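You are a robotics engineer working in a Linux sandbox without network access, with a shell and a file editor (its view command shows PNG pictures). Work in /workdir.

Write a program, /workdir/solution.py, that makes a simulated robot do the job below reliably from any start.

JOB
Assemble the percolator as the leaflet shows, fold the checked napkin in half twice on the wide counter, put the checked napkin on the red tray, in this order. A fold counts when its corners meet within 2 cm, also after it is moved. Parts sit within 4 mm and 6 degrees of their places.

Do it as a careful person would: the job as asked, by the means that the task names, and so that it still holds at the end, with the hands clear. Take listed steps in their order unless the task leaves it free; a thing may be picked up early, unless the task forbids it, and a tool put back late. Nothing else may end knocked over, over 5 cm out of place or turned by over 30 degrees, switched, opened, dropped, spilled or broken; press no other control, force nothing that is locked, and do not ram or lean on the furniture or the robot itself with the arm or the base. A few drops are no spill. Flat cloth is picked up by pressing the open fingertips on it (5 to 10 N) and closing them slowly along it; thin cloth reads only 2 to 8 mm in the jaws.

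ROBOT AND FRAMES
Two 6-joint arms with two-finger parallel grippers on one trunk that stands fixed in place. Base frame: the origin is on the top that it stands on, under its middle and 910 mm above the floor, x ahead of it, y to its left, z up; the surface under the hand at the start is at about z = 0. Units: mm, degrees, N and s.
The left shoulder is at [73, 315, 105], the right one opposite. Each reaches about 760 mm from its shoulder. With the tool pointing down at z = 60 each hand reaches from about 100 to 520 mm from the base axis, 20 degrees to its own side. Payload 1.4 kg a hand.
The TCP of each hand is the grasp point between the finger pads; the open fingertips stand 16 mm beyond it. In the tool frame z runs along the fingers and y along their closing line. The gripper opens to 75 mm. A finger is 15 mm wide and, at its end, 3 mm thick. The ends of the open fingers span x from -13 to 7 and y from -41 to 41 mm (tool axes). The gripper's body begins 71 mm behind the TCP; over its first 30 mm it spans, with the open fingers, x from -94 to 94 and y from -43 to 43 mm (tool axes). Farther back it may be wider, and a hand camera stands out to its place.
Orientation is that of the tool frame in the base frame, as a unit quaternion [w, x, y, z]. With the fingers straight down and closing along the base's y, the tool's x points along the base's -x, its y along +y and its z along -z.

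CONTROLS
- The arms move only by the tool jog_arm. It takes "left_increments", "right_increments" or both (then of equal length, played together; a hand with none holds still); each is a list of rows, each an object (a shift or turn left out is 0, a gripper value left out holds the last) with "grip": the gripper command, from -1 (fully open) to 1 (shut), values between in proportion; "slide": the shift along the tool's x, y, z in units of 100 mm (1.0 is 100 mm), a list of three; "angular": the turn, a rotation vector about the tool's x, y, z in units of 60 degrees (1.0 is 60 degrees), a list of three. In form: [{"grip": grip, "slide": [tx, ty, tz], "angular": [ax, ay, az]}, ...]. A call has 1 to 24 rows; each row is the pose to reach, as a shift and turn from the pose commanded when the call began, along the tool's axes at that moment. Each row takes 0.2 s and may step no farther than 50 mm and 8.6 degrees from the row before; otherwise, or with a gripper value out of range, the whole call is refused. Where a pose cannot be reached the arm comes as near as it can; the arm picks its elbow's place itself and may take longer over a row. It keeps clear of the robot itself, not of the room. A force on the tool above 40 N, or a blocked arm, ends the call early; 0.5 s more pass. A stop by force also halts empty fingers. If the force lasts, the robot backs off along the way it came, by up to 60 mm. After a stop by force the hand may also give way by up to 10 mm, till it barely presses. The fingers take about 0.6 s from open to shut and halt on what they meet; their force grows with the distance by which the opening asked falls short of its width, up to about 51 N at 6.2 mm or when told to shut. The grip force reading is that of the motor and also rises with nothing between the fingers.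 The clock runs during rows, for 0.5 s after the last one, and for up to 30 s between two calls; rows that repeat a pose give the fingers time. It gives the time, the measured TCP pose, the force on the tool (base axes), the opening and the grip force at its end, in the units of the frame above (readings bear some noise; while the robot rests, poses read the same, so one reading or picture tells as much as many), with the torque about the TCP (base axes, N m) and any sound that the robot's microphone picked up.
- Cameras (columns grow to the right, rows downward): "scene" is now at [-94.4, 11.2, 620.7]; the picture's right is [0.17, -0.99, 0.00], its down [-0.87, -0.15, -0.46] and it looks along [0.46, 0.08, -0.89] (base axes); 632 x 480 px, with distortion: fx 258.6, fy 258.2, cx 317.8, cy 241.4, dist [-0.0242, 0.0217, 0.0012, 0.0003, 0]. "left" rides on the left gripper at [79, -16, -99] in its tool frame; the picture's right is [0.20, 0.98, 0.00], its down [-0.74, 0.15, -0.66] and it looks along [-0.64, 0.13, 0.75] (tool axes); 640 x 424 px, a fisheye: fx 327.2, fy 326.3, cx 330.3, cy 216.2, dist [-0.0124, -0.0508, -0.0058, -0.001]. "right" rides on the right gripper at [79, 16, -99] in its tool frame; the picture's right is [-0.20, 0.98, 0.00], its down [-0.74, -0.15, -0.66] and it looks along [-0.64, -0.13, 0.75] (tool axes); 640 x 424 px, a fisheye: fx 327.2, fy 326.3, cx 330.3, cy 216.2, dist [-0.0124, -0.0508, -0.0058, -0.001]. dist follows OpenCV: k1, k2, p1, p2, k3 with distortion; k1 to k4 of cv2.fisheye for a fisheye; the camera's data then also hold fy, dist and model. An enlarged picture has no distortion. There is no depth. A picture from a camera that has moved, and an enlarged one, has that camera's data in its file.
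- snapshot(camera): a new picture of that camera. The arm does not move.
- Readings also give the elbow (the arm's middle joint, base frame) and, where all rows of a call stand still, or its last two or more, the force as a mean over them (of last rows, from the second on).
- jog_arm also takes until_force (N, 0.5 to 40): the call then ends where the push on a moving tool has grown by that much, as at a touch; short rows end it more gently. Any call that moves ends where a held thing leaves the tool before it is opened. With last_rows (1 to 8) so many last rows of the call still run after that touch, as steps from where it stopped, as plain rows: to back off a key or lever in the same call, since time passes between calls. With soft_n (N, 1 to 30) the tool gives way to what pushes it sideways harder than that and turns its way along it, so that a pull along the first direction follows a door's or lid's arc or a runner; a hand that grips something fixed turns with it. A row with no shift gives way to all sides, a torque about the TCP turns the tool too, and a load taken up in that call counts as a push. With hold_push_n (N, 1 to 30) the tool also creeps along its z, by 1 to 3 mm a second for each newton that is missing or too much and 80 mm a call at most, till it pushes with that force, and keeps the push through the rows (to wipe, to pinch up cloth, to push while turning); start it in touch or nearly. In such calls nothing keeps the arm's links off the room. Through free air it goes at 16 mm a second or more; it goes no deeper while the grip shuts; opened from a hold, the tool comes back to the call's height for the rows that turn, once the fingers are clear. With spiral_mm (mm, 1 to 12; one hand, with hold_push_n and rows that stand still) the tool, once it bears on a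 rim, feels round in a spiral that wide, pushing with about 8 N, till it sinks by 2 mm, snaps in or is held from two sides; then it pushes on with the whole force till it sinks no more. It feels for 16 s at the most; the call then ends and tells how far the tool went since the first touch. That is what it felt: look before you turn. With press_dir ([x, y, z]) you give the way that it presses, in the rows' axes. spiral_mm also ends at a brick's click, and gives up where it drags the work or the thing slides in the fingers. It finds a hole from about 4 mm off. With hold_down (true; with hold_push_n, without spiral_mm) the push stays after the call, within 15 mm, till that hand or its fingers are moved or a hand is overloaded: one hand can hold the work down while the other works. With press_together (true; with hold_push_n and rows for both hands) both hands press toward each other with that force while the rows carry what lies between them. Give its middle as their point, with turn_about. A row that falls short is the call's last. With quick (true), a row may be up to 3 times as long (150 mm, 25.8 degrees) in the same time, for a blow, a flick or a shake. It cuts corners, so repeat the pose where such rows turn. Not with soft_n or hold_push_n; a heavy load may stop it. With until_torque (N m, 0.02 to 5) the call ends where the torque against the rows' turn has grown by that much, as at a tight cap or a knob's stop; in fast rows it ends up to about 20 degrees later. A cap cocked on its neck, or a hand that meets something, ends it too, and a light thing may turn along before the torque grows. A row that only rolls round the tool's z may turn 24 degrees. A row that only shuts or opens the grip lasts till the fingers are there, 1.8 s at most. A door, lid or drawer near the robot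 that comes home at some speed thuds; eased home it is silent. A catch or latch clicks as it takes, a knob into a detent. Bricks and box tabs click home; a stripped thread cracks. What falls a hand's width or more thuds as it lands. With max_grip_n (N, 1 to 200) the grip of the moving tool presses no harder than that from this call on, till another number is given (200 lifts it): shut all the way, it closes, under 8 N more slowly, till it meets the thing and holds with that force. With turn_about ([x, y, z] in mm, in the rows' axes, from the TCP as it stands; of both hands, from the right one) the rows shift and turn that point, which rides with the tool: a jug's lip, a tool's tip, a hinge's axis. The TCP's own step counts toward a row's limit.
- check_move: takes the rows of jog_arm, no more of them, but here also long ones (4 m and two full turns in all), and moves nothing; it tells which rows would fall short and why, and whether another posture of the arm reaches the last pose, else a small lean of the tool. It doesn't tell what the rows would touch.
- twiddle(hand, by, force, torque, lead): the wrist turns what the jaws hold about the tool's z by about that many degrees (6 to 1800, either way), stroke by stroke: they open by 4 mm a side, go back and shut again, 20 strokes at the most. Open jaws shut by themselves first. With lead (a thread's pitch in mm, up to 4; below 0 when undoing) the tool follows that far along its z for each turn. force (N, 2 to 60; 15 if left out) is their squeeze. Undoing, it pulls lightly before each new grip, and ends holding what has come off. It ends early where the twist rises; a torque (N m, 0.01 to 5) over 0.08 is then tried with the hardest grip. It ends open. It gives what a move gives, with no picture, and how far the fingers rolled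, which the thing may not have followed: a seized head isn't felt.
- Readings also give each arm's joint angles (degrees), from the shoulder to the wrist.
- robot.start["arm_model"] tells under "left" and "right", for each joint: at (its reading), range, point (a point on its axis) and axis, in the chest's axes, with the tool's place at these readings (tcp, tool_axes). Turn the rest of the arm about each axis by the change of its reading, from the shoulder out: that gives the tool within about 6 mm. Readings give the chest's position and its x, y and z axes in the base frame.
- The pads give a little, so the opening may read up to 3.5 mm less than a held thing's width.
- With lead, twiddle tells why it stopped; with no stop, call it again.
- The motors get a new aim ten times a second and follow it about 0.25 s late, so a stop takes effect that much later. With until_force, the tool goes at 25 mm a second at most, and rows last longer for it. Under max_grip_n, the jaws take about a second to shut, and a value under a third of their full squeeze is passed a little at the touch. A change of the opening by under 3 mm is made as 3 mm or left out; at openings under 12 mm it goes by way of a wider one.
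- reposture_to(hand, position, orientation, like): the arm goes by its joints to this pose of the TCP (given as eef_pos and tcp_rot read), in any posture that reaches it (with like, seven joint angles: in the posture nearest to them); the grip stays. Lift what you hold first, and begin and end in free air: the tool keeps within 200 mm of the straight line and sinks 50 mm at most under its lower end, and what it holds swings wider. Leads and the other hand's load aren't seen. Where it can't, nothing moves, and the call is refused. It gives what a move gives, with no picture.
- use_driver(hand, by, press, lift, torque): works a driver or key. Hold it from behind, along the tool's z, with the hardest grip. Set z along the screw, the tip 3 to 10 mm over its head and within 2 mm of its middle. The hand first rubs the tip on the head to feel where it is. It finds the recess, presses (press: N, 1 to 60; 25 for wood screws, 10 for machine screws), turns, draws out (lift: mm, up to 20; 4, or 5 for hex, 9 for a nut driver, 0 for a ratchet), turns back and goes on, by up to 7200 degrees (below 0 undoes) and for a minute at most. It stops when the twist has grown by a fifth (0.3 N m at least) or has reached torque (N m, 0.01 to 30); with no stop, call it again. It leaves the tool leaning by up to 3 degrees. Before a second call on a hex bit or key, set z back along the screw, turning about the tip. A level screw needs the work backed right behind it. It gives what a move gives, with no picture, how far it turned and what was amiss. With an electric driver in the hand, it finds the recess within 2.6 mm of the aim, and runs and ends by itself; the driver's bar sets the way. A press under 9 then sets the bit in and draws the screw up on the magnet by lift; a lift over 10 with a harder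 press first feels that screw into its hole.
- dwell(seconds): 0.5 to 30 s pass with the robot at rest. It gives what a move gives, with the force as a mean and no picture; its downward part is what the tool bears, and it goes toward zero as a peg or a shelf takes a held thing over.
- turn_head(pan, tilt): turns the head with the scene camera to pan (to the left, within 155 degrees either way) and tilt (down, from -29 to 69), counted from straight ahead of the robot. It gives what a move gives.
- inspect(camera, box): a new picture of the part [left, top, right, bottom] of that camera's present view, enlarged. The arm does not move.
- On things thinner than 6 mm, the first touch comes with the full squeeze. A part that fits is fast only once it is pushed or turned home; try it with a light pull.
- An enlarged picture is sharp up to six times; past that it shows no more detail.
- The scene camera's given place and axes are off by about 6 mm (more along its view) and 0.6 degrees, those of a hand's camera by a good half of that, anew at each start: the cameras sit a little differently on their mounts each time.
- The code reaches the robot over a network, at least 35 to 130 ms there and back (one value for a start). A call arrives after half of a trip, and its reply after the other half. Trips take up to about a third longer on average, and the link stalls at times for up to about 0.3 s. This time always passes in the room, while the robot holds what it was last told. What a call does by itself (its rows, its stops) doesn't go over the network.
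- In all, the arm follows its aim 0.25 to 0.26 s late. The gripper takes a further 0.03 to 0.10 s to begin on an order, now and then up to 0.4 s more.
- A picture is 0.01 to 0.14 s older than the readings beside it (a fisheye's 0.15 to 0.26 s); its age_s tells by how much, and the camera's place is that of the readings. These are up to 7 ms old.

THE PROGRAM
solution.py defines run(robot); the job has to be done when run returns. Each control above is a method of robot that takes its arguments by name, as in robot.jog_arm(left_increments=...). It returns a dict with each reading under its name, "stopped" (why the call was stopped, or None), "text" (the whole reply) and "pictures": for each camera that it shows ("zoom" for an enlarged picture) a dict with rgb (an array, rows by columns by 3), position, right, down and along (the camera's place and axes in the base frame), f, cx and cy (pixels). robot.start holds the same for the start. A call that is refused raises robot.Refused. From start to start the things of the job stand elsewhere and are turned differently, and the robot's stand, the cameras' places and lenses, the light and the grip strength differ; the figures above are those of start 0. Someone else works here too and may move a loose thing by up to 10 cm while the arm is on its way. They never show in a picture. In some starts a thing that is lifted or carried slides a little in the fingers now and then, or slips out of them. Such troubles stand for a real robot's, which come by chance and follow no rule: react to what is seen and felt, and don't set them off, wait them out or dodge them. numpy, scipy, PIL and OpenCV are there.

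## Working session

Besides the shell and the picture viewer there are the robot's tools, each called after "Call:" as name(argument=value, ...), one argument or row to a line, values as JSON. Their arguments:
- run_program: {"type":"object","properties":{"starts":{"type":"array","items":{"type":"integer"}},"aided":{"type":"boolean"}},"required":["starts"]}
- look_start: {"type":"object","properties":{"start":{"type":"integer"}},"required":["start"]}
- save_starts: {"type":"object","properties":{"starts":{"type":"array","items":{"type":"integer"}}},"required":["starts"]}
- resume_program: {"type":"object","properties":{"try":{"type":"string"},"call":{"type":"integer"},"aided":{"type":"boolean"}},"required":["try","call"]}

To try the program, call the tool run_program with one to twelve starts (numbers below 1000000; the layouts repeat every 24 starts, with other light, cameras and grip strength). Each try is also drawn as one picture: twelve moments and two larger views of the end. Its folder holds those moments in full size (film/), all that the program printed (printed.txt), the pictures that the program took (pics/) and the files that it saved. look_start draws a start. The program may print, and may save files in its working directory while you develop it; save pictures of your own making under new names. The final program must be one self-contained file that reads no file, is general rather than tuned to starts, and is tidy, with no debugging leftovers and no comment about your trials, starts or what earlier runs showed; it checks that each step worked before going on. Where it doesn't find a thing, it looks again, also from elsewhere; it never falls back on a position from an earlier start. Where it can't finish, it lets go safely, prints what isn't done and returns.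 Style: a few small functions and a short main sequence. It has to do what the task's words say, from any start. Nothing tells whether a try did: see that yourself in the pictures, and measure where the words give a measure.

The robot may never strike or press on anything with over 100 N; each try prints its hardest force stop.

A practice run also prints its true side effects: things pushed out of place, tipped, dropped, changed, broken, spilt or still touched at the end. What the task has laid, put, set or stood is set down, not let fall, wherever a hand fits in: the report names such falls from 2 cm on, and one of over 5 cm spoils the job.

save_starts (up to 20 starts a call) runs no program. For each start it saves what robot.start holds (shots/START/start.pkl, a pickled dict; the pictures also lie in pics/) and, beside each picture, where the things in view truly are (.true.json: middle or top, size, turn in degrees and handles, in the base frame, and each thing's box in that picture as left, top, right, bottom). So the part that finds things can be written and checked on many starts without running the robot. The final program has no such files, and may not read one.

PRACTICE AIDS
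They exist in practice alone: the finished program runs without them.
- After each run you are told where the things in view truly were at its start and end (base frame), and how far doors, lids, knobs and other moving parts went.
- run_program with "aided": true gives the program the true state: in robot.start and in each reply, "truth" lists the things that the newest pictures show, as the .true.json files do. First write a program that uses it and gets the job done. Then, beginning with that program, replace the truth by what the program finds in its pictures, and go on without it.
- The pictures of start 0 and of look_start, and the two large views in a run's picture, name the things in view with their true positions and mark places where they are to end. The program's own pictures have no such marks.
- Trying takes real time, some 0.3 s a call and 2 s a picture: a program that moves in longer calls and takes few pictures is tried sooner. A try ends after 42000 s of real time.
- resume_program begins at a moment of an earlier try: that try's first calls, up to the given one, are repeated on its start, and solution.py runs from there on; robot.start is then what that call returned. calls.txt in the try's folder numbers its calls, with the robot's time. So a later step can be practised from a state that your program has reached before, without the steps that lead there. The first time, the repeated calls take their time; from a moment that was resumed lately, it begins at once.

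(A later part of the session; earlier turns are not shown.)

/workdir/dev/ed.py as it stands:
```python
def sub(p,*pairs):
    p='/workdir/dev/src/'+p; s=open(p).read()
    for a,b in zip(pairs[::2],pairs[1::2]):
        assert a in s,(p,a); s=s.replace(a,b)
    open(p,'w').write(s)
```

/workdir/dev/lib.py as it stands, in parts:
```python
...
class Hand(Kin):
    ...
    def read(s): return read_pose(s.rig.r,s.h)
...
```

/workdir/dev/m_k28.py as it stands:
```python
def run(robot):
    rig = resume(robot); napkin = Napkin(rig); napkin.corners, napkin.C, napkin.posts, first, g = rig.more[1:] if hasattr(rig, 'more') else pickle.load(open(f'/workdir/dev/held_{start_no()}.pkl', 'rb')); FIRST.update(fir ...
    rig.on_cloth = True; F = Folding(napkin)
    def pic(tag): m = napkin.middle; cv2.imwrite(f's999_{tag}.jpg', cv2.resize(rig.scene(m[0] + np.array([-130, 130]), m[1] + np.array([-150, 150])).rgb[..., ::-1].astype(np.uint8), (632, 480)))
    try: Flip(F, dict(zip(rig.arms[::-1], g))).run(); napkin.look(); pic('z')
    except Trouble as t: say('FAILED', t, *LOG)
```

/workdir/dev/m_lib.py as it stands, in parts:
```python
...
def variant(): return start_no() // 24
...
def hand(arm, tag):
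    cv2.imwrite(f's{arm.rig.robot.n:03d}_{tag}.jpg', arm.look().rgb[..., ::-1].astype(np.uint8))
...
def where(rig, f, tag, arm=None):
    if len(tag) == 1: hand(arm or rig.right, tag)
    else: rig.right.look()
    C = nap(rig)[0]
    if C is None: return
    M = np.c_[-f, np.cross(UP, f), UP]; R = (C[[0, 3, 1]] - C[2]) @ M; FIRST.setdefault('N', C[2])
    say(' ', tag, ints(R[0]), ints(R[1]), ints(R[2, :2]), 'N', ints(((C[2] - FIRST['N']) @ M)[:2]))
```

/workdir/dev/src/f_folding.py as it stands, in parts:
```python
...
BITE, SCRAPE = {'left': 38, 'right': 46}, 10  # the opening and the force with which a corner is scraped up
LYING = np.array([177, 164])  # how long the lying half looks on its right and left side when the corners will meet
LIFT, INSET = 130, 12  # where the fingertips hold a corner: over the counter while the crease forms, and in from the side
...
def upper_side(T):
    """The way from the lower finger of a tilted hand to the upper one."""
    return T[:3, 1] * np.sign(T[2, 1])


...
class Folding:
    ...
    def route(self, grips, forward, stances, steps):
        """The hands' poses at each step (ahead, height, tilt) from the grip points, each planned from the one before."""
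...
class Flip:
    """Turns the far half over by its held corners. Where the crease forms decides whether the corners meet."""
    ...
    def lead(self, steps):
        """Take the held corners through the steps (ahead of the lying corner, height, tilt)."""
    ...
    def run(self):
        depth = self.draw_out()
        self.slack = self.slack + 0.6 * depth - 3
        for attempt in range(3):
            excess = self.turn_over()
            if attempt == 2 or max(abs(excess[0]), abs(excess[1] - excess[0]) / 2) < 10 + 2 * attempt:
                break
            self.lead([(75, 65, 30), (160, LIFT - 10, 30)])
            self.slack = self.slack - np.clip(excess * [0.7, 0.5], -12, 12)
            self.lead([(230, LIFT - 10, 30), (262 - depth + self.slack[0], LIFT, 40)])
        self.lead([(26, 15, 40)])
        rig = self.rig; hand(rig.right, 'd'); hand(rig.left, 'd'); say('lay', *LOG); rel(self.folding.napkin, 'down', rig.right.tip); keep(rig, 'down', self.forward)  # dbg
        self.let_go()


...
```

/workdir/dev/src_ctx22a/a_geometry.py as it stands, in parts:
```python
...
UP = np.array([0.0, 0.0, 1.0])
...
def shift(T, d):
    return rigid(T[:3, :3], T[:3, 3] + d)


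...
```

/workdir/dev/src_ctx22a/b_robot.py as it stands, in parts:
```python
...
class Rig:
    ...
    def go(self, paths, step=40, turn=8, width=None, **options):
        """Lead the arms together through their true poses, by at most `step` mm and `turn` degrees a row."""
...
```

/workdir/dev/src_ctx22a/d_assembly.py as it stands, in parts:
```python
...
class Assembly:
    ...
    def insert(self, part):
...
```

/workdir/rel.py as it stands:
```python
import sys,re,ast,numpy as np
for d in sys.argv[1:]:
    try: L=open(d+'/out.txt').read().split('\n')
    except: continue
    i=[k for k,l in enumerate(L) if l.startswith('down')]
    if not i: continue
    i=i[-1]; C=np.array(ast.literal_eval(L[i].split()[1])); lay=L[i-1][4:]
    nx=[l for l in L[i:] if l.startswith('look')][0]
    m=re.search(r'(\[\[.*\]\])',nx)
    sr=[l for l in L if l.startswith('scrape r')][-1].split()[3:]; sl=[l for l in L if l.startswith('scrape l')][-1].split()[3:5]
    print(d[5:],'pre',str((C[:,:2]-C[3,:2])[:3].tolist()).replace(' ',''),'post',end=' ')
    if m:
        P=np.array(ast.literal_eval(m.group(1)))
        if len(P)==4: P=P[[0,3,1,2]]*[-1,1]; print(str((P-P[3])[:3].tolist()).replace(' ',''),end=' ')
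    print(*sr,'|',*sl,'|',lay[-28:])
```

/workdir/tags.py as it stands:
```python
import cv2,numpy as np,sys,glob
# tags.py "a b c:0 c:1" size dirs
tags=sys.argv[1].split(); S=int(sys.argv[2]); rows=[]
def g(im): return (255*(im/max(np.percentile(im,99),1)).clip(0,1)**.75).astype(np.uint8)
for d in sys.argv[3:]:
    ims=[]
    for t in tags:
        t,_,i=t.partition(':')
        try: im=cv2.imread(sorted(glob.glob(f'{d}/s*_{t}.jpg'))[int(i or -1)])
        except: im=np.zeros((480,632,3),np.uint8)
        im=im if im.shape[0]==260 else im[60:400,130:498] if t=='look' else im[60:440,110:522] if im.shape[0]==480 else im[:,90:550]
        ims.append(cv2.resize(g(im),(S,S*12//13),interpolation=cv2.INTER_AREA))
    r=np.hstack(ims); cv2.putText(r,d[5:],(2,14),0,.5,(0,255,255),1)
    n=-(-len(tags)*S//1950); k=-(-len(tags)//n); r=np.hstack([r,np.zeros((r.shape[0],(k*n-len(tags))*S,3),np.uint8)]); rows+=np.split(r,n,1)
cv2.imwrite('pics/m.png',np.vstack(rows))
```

View /workdir/pics/m.png

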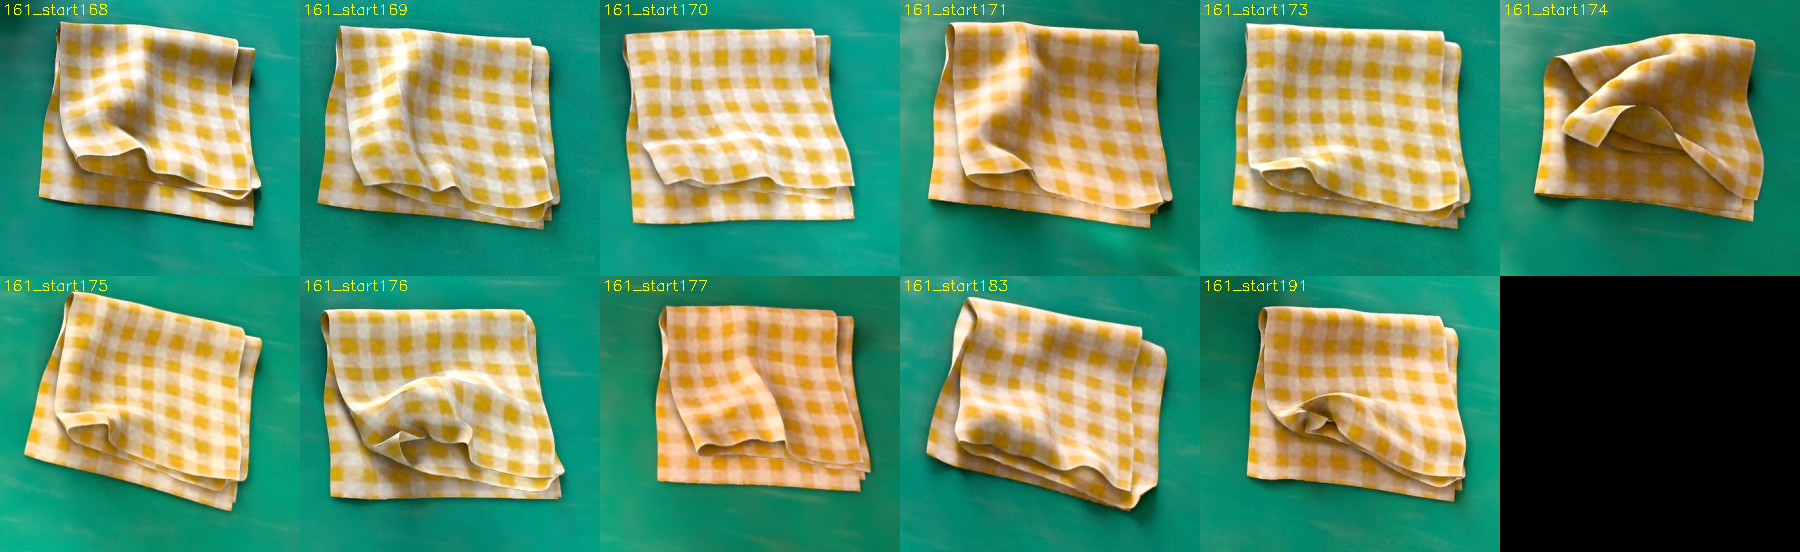

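```bash
cd /workdir; for d in runs/143_start1{44,47,51,54,55} runs/157_start1{56,59,61,63,66} runs/161_*; do echo ${d:5} $(grep -A9 '^down' $d/out.txt | grep -m1 '^look' | sed -E 's/.*\] -?[0-9]+ (\[[^]]*\]) gaps.*z ([0-9]+).*/\1 z\2/') $(python3 rel.py $d | cut -d' ' -f5 | cut -d']' -f1) $(grep '^lay' $d/out.txt | awk '{print $NF}') $(grep '^held' $d/out.txt | sed 's/.*#//'); done; cat dev/src/e_cloth_vision.py | sed -n 1,115p
```

```text
143_start144 [181. 170.] z25 [[-5,13 284:21=10,-4 398
143_start147 [172. 173.] z24 [[-1,-1 275:21=6,-1 375
143_start151 [176. 173.] z25 [[3,1 290:13=5,3 345
143_start154 [177. 168.] z27 [[-8,6 267:21=5,6 321
143_start155 [180. 172.] z24 [[-14,7 258:28=8,10 349
157_start156 [172. 184.] z26 [[-28,-29 253:32=7,11 371
157_start159 [174. 166.] z27 [[-19,0 264:33=2,8 373
157_start161 [175. 171.] z35 [[-4,5 260:31=1,1 367
157_start163 [169. 173.] z23 [[-11,-24 271:27=-0,-6 339
157_start166 [172. 167.] z45 [[-10,-5 270:26=-2,-4 356
161_start168 [179. 168.] z30 [[-29,5 283:36=-2,5 198
161_start169 [174. 167.] z24 [[-19,-4 266:35=2,2 168
161_start170 [181. 167.] z23 [[-29,-2 269:39=2,1 186
161_start171 [176. 168.] z27 [[-16,-5 266:33=4,-4 147
161_start172
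161_start173 [179. 169.] z28 [[-15,4 270:32=5,7 149
161_start174 [164. 167.] z43 [[-12,-12 290:45=0,0 207
161_start175 [182. 171.] z29 [[-25,1 256:39=3,4 186
161_start176 [176. 167.] z30 [[-15,2 277:32=-1,11 185
161_start177 [182. 167.] z24 [[-26,-3 280:36=2,0 198
161_start183 [179. 172.] z27 [[-13,6 243:31=3,1 197
161_start191 [179. 162.] z37 [[-20,-5 297:25=6,12 179
# ---------------------------------------------------------------- seeing the napkin

Layers = namedtuple('Layers', 'grid shown cloth counter checks')


def disk(radius):
    return cv2.getStructuringElement(cv2.MORPH_ELLIPSE, (2 * round(radius) + 1,) * 2)


def layers(view, grid):
    """On a level grid: where anything shows, the checked cloth and the green counter, and the checks' contrast."""
    res = grid[1, 0, 0] - grid[0, 0, 0]
    image = view.top_down(grid)
    seen = np.isfinite(image).all(-1)
    r, g, b = np.moveaxis(np.nan_to_num(image) + 4, -1, 0)
    counter, yellow = (r < 0.7 * g) & (b < 1.1 * g) & seen, (g - b) / (g + b)
    dots = (yellow > 0.2) & (r > 0.9 * g) & (r < 1.7 * g) & (g > 50) & seen
    level = blur(g * dots, 20 / res) / (blur(dots, 20 / res) + 1e-6)
    cloth = (cv2.dilate(dots.astype(np.uint8), disk(12 / res)) > 0) & ~counter & (g > 0.7 * level) & seen
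    share = blur(cloth, 12 / res) + 1e-6
    checks = (yellow - blur(yellow * cloth, 12 / res) / share) * cloth
    return Layers(grid, seen, cloth, counter, checks / np.sqrt(blur(checks ** 2, 12 / res) / share + 1e-3))


COUNTER = plane((60, -540), (660, 100), 1, 2)


def overview(rig, grid):
    """The layers as the scene camera shows them, with the hands out of its way."""
    rig.park()
    view = rig.scene(grid[[0, -1], 0, 0], grid[0, [0, -1], 1])
    cv2.imwrite(f's{rig.robot.n:03d}_look.jpg', cv2.resize(view.rgb[..., ::-1].astype(np.uint8), (632, 480)))  # dbg
    return layers(view, grid)


def calibrate(arm, reference, sigma=0.5):
    """Match the hand camera's picture of the napkin to the scene camera's, and learn the arm's errors from it."""
    view, move = arm.look(), np.zeros(6)
    start, H = view.pose, arm.sensitivity(view.eye)
    prior = np.linalg.inv(H @ (arm.cov + DRIFT) @ H.T + np.diag([1, 1, 1, .005, .005, .005]) ** 2)
    for scale in np.repeat((7, 4, 2, 1), 5):
        seen, rays = layers(view, reference.grid), reference.grid - view.eye
        known, both = (seen.cloth | seen.counter) & (reference.cloth | reference.counter), seen.cloth & reference.cloth
        terms = [(3 * seen.cloth, 3 * reference.cloth, known), (seen.checks, reference.checks, both)]
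        A, b = prior.copy(), -prior @ move
        for mine, theirs, mask in terms[:2 if scale <= 2 else 1]:
            mine, theirs = (blur(image * mask, scale) / (blur(mask, scale) + 1e-3) for image in (mine, theirs))
            (gx, gy), error, d = np.array(np.gradient((mine + theirs) / 2, 2))[:, mask], (mine - theirs)[mask], rays[mask]
            slope = np.c_[gx, gy, -(gx * d[:, 0] + gy * d[:, 1]) / d[:, 2]]
            J = np.c_[slope, np.cross(d, slope)]
            weighted = J.T * 0.5 / scale ** 2 / ((norm(d) / 200) ** 2 + 0.5) / (1 + (error / 0.7) ** 2)
            A, b = A + weighted @ J, b + weighted @ error
        move = move + np.linalg.solve(A, b)
        view.pose = nudge(start, move)
    match = np.corrcoef(seen.checks[both], reference.checks[both])[0, 1] if both.sum() > 200 else 0
    fits = match > 0.65 or match > 0.25 and np.mean((seen.cloth == reference.cloth)[known]) > 0.9
    if not fits or match < .6: say('cal', arm.side[0], (move * [1, 1, 1, 57, 57, 57]).round(), match, np.mean((seen.cloth == reference.cloth)[known]))  # dbg
    if fits:
        arm.learn(start[:3, 3], move, np.array([1, 1, 1, .01, .01, .01]) * sigma)
    return fits


def warm_up(rig):
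    """Learn the left arm's errors from two looks at the napkin."""
    arm = rig.left
    for hand in rig.arms:
        rig.rise(hand, 200)
    reference = overview(rig, COUNTER)
    poses = [tips_at(p, arm.bearing(p) + roll, 10) for p, roll in (([300, -60, 0], 15), ([330, -20, 0], -15))]
    rig.go({arm: arm.swing(arm.raised(poses[0], 260))}, width=75)
    for T in poses:
        rig.go({arm: arm.raised(T, 170)})
        if not arm.mount.any():
            arm.find_mount()
        calibrate(arm, reference)
    rig.rise(arm, 250)


def silhouette(seen, share=1.0):
    """The points on the rim of the largest piece of cloth, and of those that have at least that share of its area."""
    mask = cv2.morphologyEx(seen.cloth.astype(np.uint8), cv2.MORPH_OPEN, disk(1))
    rims = cv2.findContours(mask, cv2.RETR_EXTERNAL, cv2.CHAIN_APPROX_NONE)[0]
    largest = max(map(cv2.contourArea, rims), default=0)
    if largest < 800:
        raise Trouble('the napkin is not in sight')
    rim = np.vstack([rim for rim in rims if cv2.contourArea(rim) >= share * largest])
    return seen.grid[rim[:, 0, 1], rim[:, 0, 0]] * FLAT


def outermost(rim, way):
    """The corner of the rim that points that way."""
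    reach = rim @ way
    return rim[reach > reach.max() - 2].mean(0) + 2 * way


def corners_of(rim):
    """The near left, near right, far right and far left corner of an oblong rim; a hidden one is where its sides meet."""
    points = rim[:, :2].astype(np.float32)
    box = cv2.boxPoints(cv2.minAreaRect(points))
    yaw, sides = (heading(box[1] - box[0]) + 45) % 90 - 45, []
    for angle in (90, 180, 270, 0, 90):
        reach = rim @ towards(yaw + angle)
        dx, dy, x, y = cv2.fitLine(points[reach > reach.max() - 25], cv2.DIST_WELSCH, 3, 0.01, 0.01)[:, 0]
        sides.append(np.array([[x, y, 0], [x + dx, y + dy, 0]]))
    ways = [towards(yaw + angle) for angle in (135, 225, 315, 45)]
    pairs = [(outermost(rim, way), crossing(sides[i:i + 2])) for i, way in enumerate(ways)]
    return np.array([met if (met - shown) @ way > 11 else shown for (shown, met), way in zip(pairs, ways)])


def stands_free(seen, corner, way):
    """Whether the counter shows beyond the corner, so that it is not where something hides the cloth."""
    near = norm(seen.grid - corner - way * 4) < 10
    return np.mean(seen.counter[near]) > 0.5 and np.mean((seen.counter | seen.cloth)[near]) > 0.85
```

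```bash
cd /workdir && python3 tags.py "d:0 p:0 p:1 z" 400 runs/143_start147 runs/161_start170 runs/161_start175; grep -h '^p \|^down' runs/161_start1{70,75}/out.txt
```

```text
down [[166,4,19],[164,8,11],[197,-4,0],[204,-3,0]] [163 11 15] # 211
p [-37,8,19] [-40,11,11] [-7,0] N [0,0]
p [-28,-1,3] [-32,14,4] [-6,0] N [-2,-3]
down [[184,-7,20],[181,-5,11],[204,-20,0],[212,-18,1]] [183 -1 16] # 213
p [-29,11,20] [-32,13,11] [-9,-2] N [0,0]
p [-25,-2,9] [-32,6,4] [-9,-4] N [51,-26]
```

View /workdir/pics/m.png

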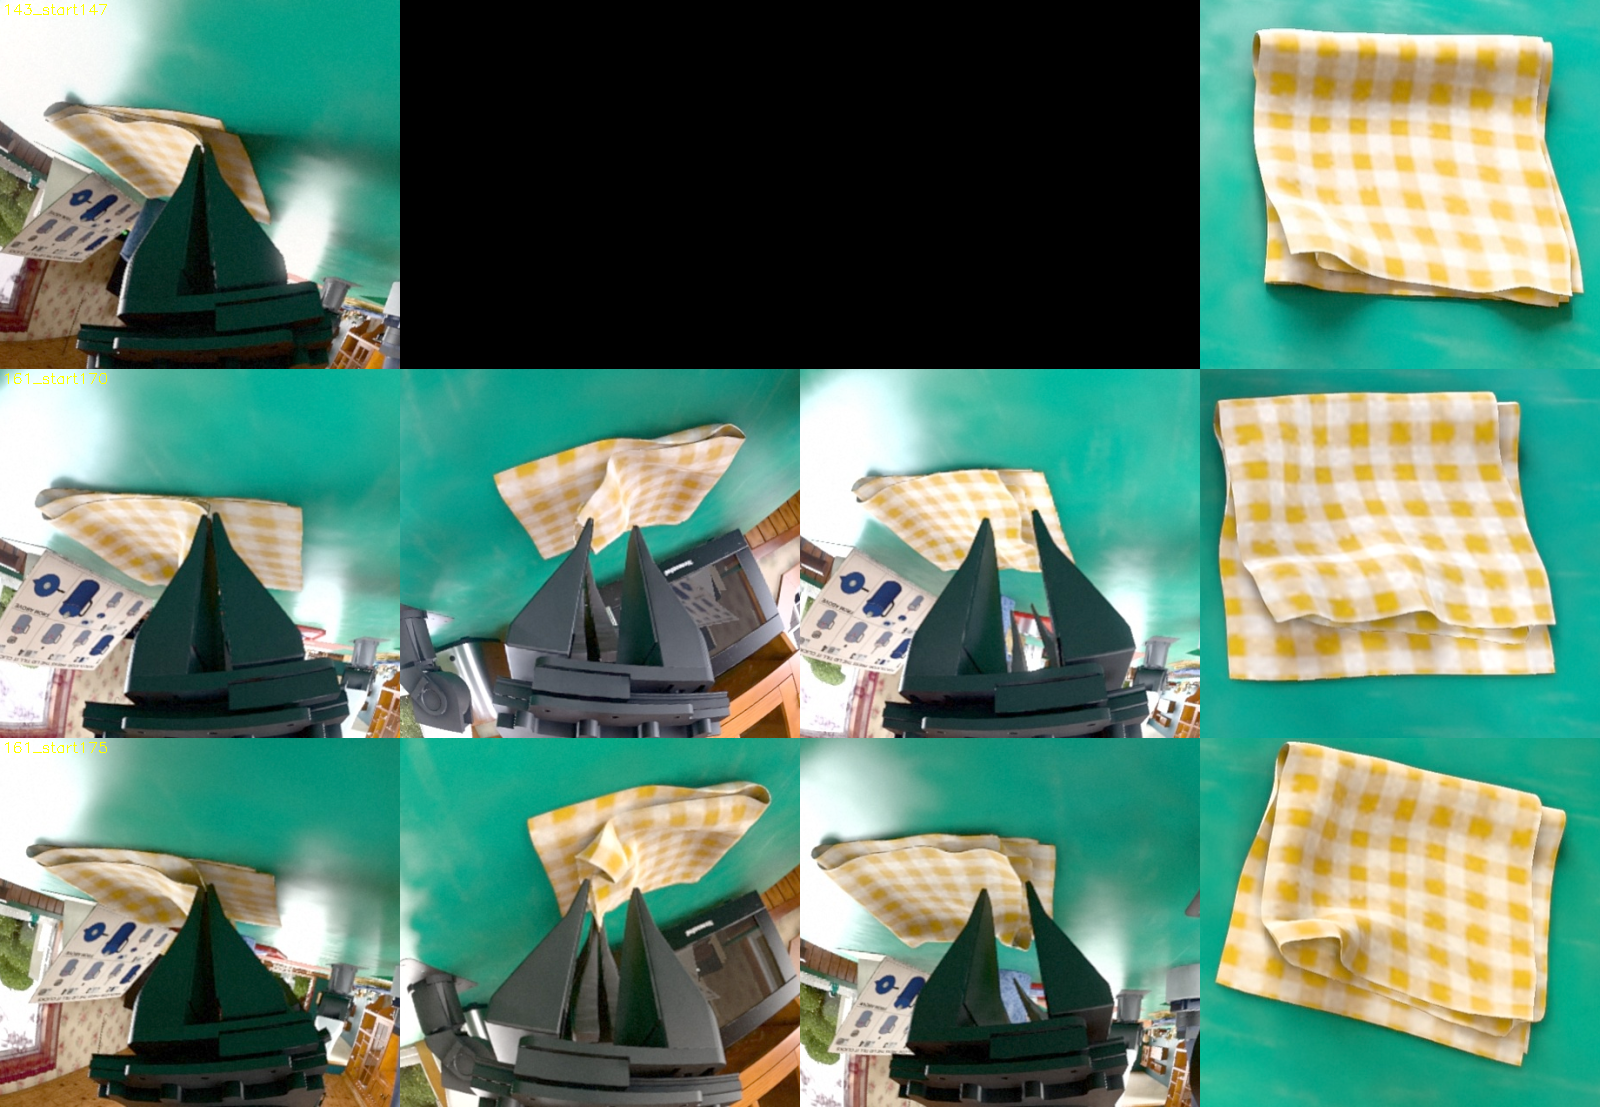

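```bash
cd /workdir && python3 - <<'E'
import sys; sys.path.insert(0,'dev')
from ed import sub
sub('f_folding.py',"LYING = np.array([177, 164])","LYING = np.array([172, 159])","self.slack + 0.6 * depth - 3","self.slack + 0.6 * depth - 10")
s=open('dev/m_k28.py').read().replace("def run(robot):\n","def run(robot):\n    exec(open('/workdir/dev/variant.py').read(), globals())\n")
open('dev/m_k39.py','w').write(s)
E
cat > dev/variant.py <<'E'
def let_go(self):
    rig = self.rig
    self.span += 5
    self.lead([(26, 38, 40)])
    rig.go({arm: shift(arm.pose, 5 * upper_side(arm.pose)) for arm in rig.arms}, step=2, width=44)
    hand(rig.left, 'p'); where(rig, self.forward, 'p')
    points = {other: other.tip + np.cross(UP, self.forward) * other.sign * 28 for other in rig.arms}
    rig.go(self.folding.route(points, self.forward, self.stances, [(-30, 0, 35), (-30, 35, 35), (0, 120, 45)]), step=10)
Flip.let_go = let_go
E
python3 dev/build.py dev/m_k39.py
```

```text
1793 lines
```

Call:
resume_program(
  try="161_start170",
  call=186,
  aided=true,
)

```text
start 170: the program ran to its end; ended at 302 s after 33 calls; force stops 0; side effects: none; picture: runs/162_start170/film.png
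truly, at the start (base frame, mm): percolator middle [431.0, 58.0, 58.0], turned 157.0 degrees; pump stem middle [255.0, 235.0, 56.0], turned 179.0 degrees; coil spring middle [320.0, 289.0, 12.0], turned 179.0 degrees; coffee strainer middle [381.0, 226.0, 22.0], turned 179.0 degrees; spreader disc middle [383.0, 358.0, 10.0], turned 179.0 degrees; percolator lid middle [259.0, 353.0, 24.0], turned 179.0 degrees; checked napkin middle [412.0, -269.0, 0.0], its own corners [[240.0, -87.0, 1.0], [234.0, -430.0, 1.0], [575.0, -442.0, 1.0], [582.0, -100.0, 1.0]], 100% lying open; wide counter top [400.0, 20.0, 0.0], turned -90.0 degrees; red tray top [316.0, 294.0, 4.0], turned 179.0 degrees; red tray middle [316.0, 294.0, 6.0], turned 179.0 degrees; microwave door middle [481.0, -543.0, 144.0], turned to 0.0 degrees (shut 0.0, open 100.0); microwave time dial middle [236.0, -518.0, 149.0], turned to 0.0 degrees (shut 0.0, open 330.0); microwave stop button middle [258.0, -527.0, 47.0], slid to -0.0 (shut 0.0, open 2.0); microwave start button middle [214.0, -527.0, 47.0], slid to -0.0 (shut 0.0, open 2.0); percolator leaflet middle [741.0, 104.0, 133.0], turned -89.0 degrees; splint basket middle [630.0, 630.0, 43.0], turned -180.0 degrees
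truly, at the end (base frame, mm): percolator middle [431.0, 58.0, 58.0], turned 157.0 degrees; pump stem middle [255.0, 235.0, 56.0], turned 179.0 degrees; coil spring middle [320.0, 289.0, 12.0], turned 179.0 degrees; coffee strainer middle [381.0, 226.0, 22.0], turned 179.0 degrees; spreader disc middle [383.0, 358.0, 10.0], turned 179.0 degrees; percolator lid middle [259.0, 353.0, 24.0], turned 179.0 degrees; checked napkin middle [339.0, -217.0, 4.0], its own corners [[263.0, -297.0, 10.0], [262.0, -292.0, 1.0], [255.0, -290.0, 1.0], [258.0, -289.0, 13.0]], 27% lying open; wide counter top [400.0, 20.0, 0.0], turned -90.0 degrees; red tray top [316.0, 294.0, 4.0], turned 179.0 degrees; microwave time dial middle [236.0, -518.0, 149.0], turned to 0.0 degrees (shut 0.0, open 330.0); microwave door middle [481.0, -543.0, 144.0], turned to 0.0 degrees (shut 0.0, open 100.0); red tray middle [316.0, 294.0, 6.0], turned 179.0 degrees; microwave stop button middle [258.0, -527.0, 47.0], slid to -0.0 (shut 0.0, open 2.0); microwave start button middle [214.0, -527.0, 47.0], slid to -0.0 (shut 0.0, open 2.0); glass dish middle [425.0, -728.0, 296.0], turned 180.0 degrees
truly, parts that move: microwave door turns from 0 (shut) to 100 (open) degrees: 0 at the start, 0 to 0 on the way, 0 at the end; microwave time dial turns from 0 (shut) to 330 (open) degrees: 0 at the start, 0 to 0 on the way, 0 at the end; microwave stop button slides from 0 (shut) to 2 (open) mm: -0 at the start, -0 to -0 on the way, -0 at the end; microwave start button slides from 0 (shut) to 2 (open) mm: -0 at the start, -0 to -0 on the way, -0 at the end; microwave turntable turns from 0 (shut) to 90 (open) degrees: 0 at the start, 0 to 0 on the way, 0 at the end; toaster cancel button slides from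 0 (shut) to 2 (open) mm: -0 at the start, -0 to -0 on the way, -0 at the end; toaster browning dial turns from 0 (shut) to 250 (open) degrees: 100 at the start, 100 to 100 on the way, 100 at the end; back bar stool seat turns from -90 (shut) to 90 (open) degrees: 0 at the start, 0 to 0 on the way, 0 at the end
```

Call:
resume_program(
  try="161_start191",
  call=179,
  aided=true,
)

```text
start 191: the program ran to its end; ended at 325 s after 54 calls; force stops 0; side effects: none; picture: runs/163_start191/film.png
truly, at the start (base frame, mm): percolator middle [350.0, 80.0, 58.0], turned 179.0 degrees; pump stem middle [251.0, 299.0, 56.0], turned 170.0 degrees; coil spring middle [323.0, 344.0, 12.0], turned 170.0 degrees; coffee strainer middle [374.0, 272.0, 22.0], turned 170.0 degrees; spreader disc middle [396.0, 403.0, 10.0], turned 170.0 degrees; percolator lid middle [272.0, 415.0, 24.0], turned 170.0 degrees; checked napkin middle [400.0, -146.0, 0.0], its own corners [[220.0, 28.0, 1.0], [229.0, -316.0, 1.0], [571.0, -312.0, 1.0], [562.0, 31.0, 1.0]], 100% lying open; wide counter top [400.0, 70.0, 0.0], turned -90.0 degrees; red tray top [320.0, 348.0, 4.0], turned 170.0 degrees; red tray middle [320.0, 348.0, 6.0], turned 170.0 degrees; microwave door middle [481.0, -493.0, 144.0], turned to 0.0 degrees (shut 0.0, open 100.0); microwave time dial middle [236.0, -468.0, 149.0], turned to 0.0 degrees (shut 0.0, open 330.0); microwave stop button middle [258.0, -477.0, 47.0], slid to -0.0 (shut 0.0, open 2.0); microwave start button middle [214.0, -477.0, 47.0], slid to -0.0 (shut 0.0, open 2.0); percolator leaflet middle [717.0, 97.0, 133.0], turned -101.0 degrees; microwave turntable middle [472.0, -663.0, 49.0], turned to 0.0 degrees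 (shut 0.0, open 90.0)
truly, at the end (base frame, mm): percolator middle [350.0, 80.0, 58.0], turned -177.0 degrees; pump stem middle [251.0, 299.0, 56.0], turned 170.0 degrees; coil spring middle [323.0, 344.0, 12.0], turned 170.0 degrees; coffee strainer middle [374.0, 272.0, 22.0], turned 170.0 degrees; spreader disc middle [396.0, 403.0, 10.0], turned 170.0 degrees; percolator lid middle [272.0, 415.0, 24.0], turned 170.0 degrees; checked napkin middle [362.0, -164.0, 6.0], its own corners [[282.0, -235.0, 9.0], [301.0, -255.0, 1.0], [289.0, -249.0, 2.0], [282.0, -221.0, 9.0]], 26% lying open; wide counter top [400.0, 70.0, 0.0], turned -90.0 degrees; red tray top [320.0, 348.0, 4.0], turned 170.0 degrees; microwave time dial middle [236.0, -468.0, 149.0], turned to 0.0 degrees (shut 0.0, open 330.0); microwave door middle [481.0, -493.0, 144.0], turned to 0.0 degrees (shut 0.0, open 100.0); microwave stop button middle [258.0, -477.0, 47.0], slid to -0.0 (shut 0.0, open 2.0); red tray middle [320.0, 348.0, 6.0], turned 170.0 degrees; microwave start button middle [214.0, -477.0, 47.0], slid to -0.0 (shut 0.0, open 2.0); glass dish middle [425.0, -678.0, 296.0], turned 180.0 degrees
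truly, parts that move: microwave door turns from 0 (shut) to 100 (open) degrees: 0 at the start, 0 to 0 on the way, 0 at the end; microwave time dial turns from 0 (shut) to 330 (open) degrees: 0 at the start, 0 to 0 on the way, 0 at the end; microwave stop button slides from 0 (shut) to 2 (open) mm: -0 at the start, -0 to -0 on the way, -0 at the end; microwave start button slides from 0 (shut) to 2 (open) mm: -0 at the start, -0 to -0 on the way, -0 at the end; microwave turntable turns from 0 (shut) to 90 (open) degrees: 0 at the start, 0 to 0 on the way, 0 at the end; toaster cancel button slides from 0 (shut) to 2 (open) mm: -0 at the start, -0 to -0 on the way, -0 at the end; toaster browning dial turns from 0 (shut) to 250 (open) degrees: 100 at the start, 100 to 100 on the way, 100 at the end
```

```bash
cd /workdir; python3 rel.py runs/16[23]_*; grep -h '^p \|^span\|FAIL\|^down' runs/16[23]_*/out.txt; python3 tags.py "d:0 d:1 p:0 p:1 z" 340 runs/16[23]_*
```

```text
span 101+-0.3 117 120 121+0.7
down [[177,6,18],[174,10,10],[198,1,0],[205,2,1]] [174 12 14] # 24
p [-8,-3,10] [-6,5,12] [-7,-1] N [0,0]
span 96 112 114 116+0.9
down [[165,28,16],[162,24,9],[171,14,-1],[181,20,6]] [164 33 13] # 45
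p [7,14,6] [6,28,7] [-12,-6] N [0,0]Traceback (most recent call last):
  File "/workdir/rel.py", line 10, in <module>
    sr=[l for l in L if l.startswith('scrape r')][-1].split()[3:]; sl=[l for l in L if l.startswith('scrape l')][-1].split()[3:5]
       ~~~~~~~~~~~~~~~~~~~~~~~~~~~~~~~~~~~~~~~~~~^^^^
IndexError: list index out of range
```

View /workdir/pics/m.png

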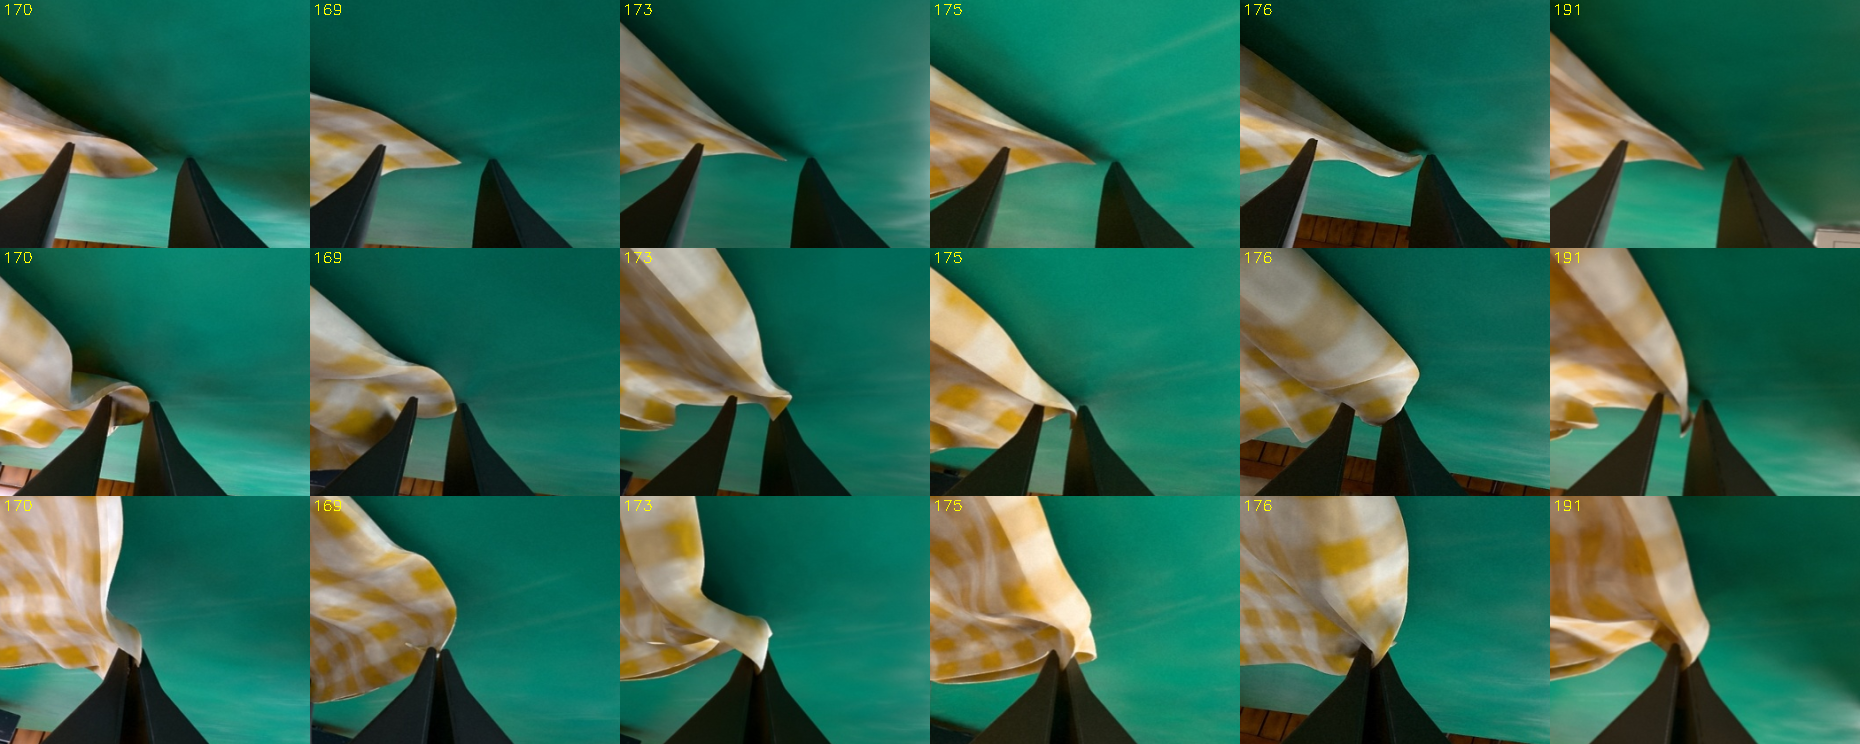

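```bash
cd /workdir && sed -i 's/^    sr=\[l for l in L if l.startswith(.scrape r.)\]\[-1\].split()\[3:\]; sl=\[l for l in L if l.startswith(.scrape l.)\]\[-1\].split()\[3:5\]/    sr=([""]+[l for l in L if l.startswith("scrape r")])[-1].split()[3:5]; sl=([""]+[l for l in L if l.startswith("scrape l")])[-1].split()[3:5]/' rel.py; python3 rel.py runs/16[23]_*; grep -h '^lay' runs/163_*/out.txt; python3 - <<'E'
import cv2,glob,numpy as np
rows=[]
for t in 'ABC':
    r=[]
    for s in (170,169,173,175,176,191):
        im=cv2.imread(sorted(glob.glob(f'runs/161_start{s}/s*_{t}.jpg'))[-1])[100:380,130:480]; im=cv2.resize(im,(310,248),interpolation=cv2.INTER_AREA); cv2.putText(im,str(s),(2,14),0,.5,(0,255,255),1); r.append(im)
    rows.append(np.hstack(r))
cv2.imwrite('pics/m.png',np.vstack(rows))
E
grep -h '^scrape l' runs/161_start1{70,69,73,75,76,91}/out.txt
```

```text
162_start170 pre [[-28,4],[-31,8],[-7,-1]] post [[-9,-7],[-3,1],[-7,-2]] | | 271:234/126 269:31=-0,8
163_start191 pre [[-16,8],[-19,4],[-10,-6]] post [[6,14],[6,28],[-12,-6]] | | 127 282:32=17,17 299:18=1,-7
lay 285:230/127 282:32=17,17 299:18=1,-7
scrape l [3,1,(-36,4),(-60,33)] 2.20 43
scrape l [6,0,(-25,6),(-58,40)] 1.90 45
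scrape l [3,0,(-27,8),(-63,41)] 1.90 44
scrape l [4,0,(-36,3),(-44,26)] 2.10 28
scrape l [5,0,(-45,15),(-72,43)] 1.90 37
scrape l [5,1,(-34,5),(-66,36)] 1.80 38
```

View /workdir/pics/m.png

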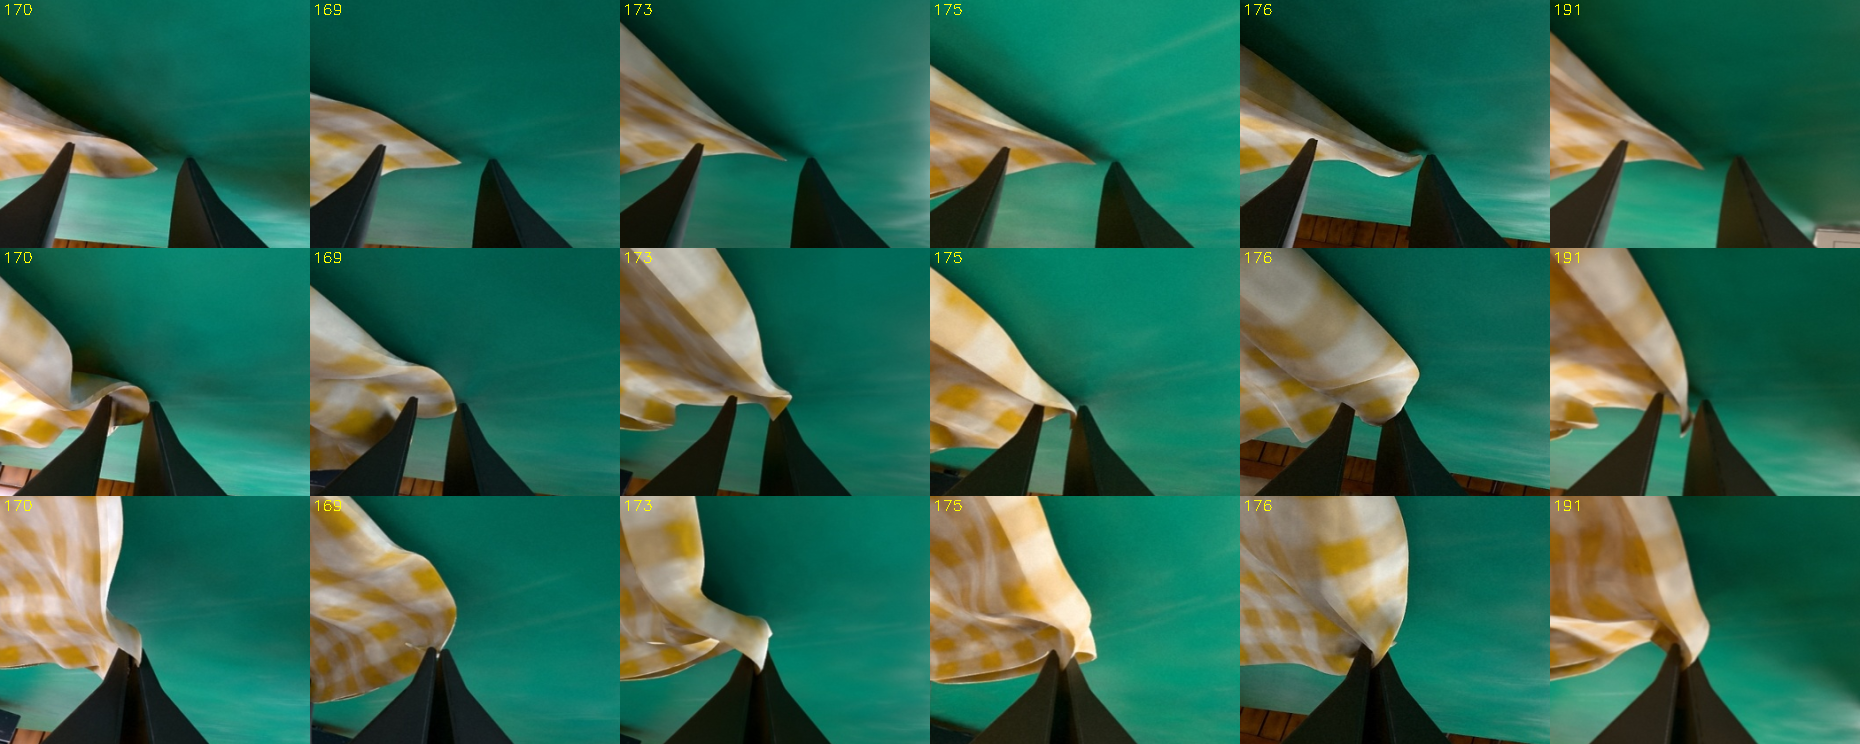

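```bash
cd /workdir && python3 tags.py "look:2 o:0 o:1 look:3" 330 runs/161_start174 runs/161_start175 runs/161_start176; for d in runs/161_* runs/157_* runs/143_*; do echo ${d:14} $(grep -B9 '^stances' $d/out.txt | grep '^look' | tail -1 | cut -d' ' -f3-7) $(grep -m1 '^level' $d/out.txt | cut -d']' -f1 | cut -c7-) $(grep -A5 '^pinch' $d/out.txt | grep -m1 '^look' | sed 's/.*gaps [0-9 ]*//; s/ z.*//'); done | sort -k2 -n | head -16
```

```text
165
151 272. -178.] 8 [338. 344.] [25 17 0 0 [[-5,-8],[-5,-8]]
176 277. -228.] 12 [342. 339.] [11 0 -16 0 [[-3,-7],[-4,-8]]
150 280. -120.] 0 [328. 329.] [16 -19 -13 0 0 [[-8,-9],[-2,-10]]
152 282. -253.] 12 [337. 336.] [19 0 -9 0 [[4,-6],[2,-9]]
174 282. -136.] -1 [335. 325.] [13 11 -27 -26 0 -9 0 [[-10,7],[-35,7]]
163 285. -132.] 1 [332. 334.] [23 -14 0 0 [[-8,-9],[-3,-10]]
166 292. -160.] 2 [336. 343.] [22 -18 -12 -14 16 12 0 -9 0 [[-5,-9],[1,-9]]
159 297. -195.] 8 [339. 340.] [28 -20 0 0 [[-4,-7],[-5,-8]]
160 298. -237.] 0 [328. 339.] [13 19 -18 -26 -16 -11 14 0 0 [[-6,1],[-37,-5]]
183 304. -233.] -11 [332. 338.] [-12 -15 -17 -12 13 -12 -10 -12 0 0 [[0,-8],[1,-8]]
158 305. -280.] -5 [339. 337.] [-14 0 -14 -14 -9 -9 -9 0 [[-3,-6],[-6,-8]]
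146 314. -240.] -2 [335. 338.] [-15 -14 -18 0 0 [[-1,-5],[-2,-9]]
156 319. -245.] 1 [336. 338.] [-10 -10 0 -25 -25 0 [[-4,-9],[-6,-10]]
155 321. -200.] 7 [344. 347.] [0 -22 -11 0 [[-7,-6],[-7,-7]]
170 335. -245.] -3 [333. 337.] [-15 -14 0 -14 -19 -8 -15 0 [[-3,-6],[-5,-7]]
```

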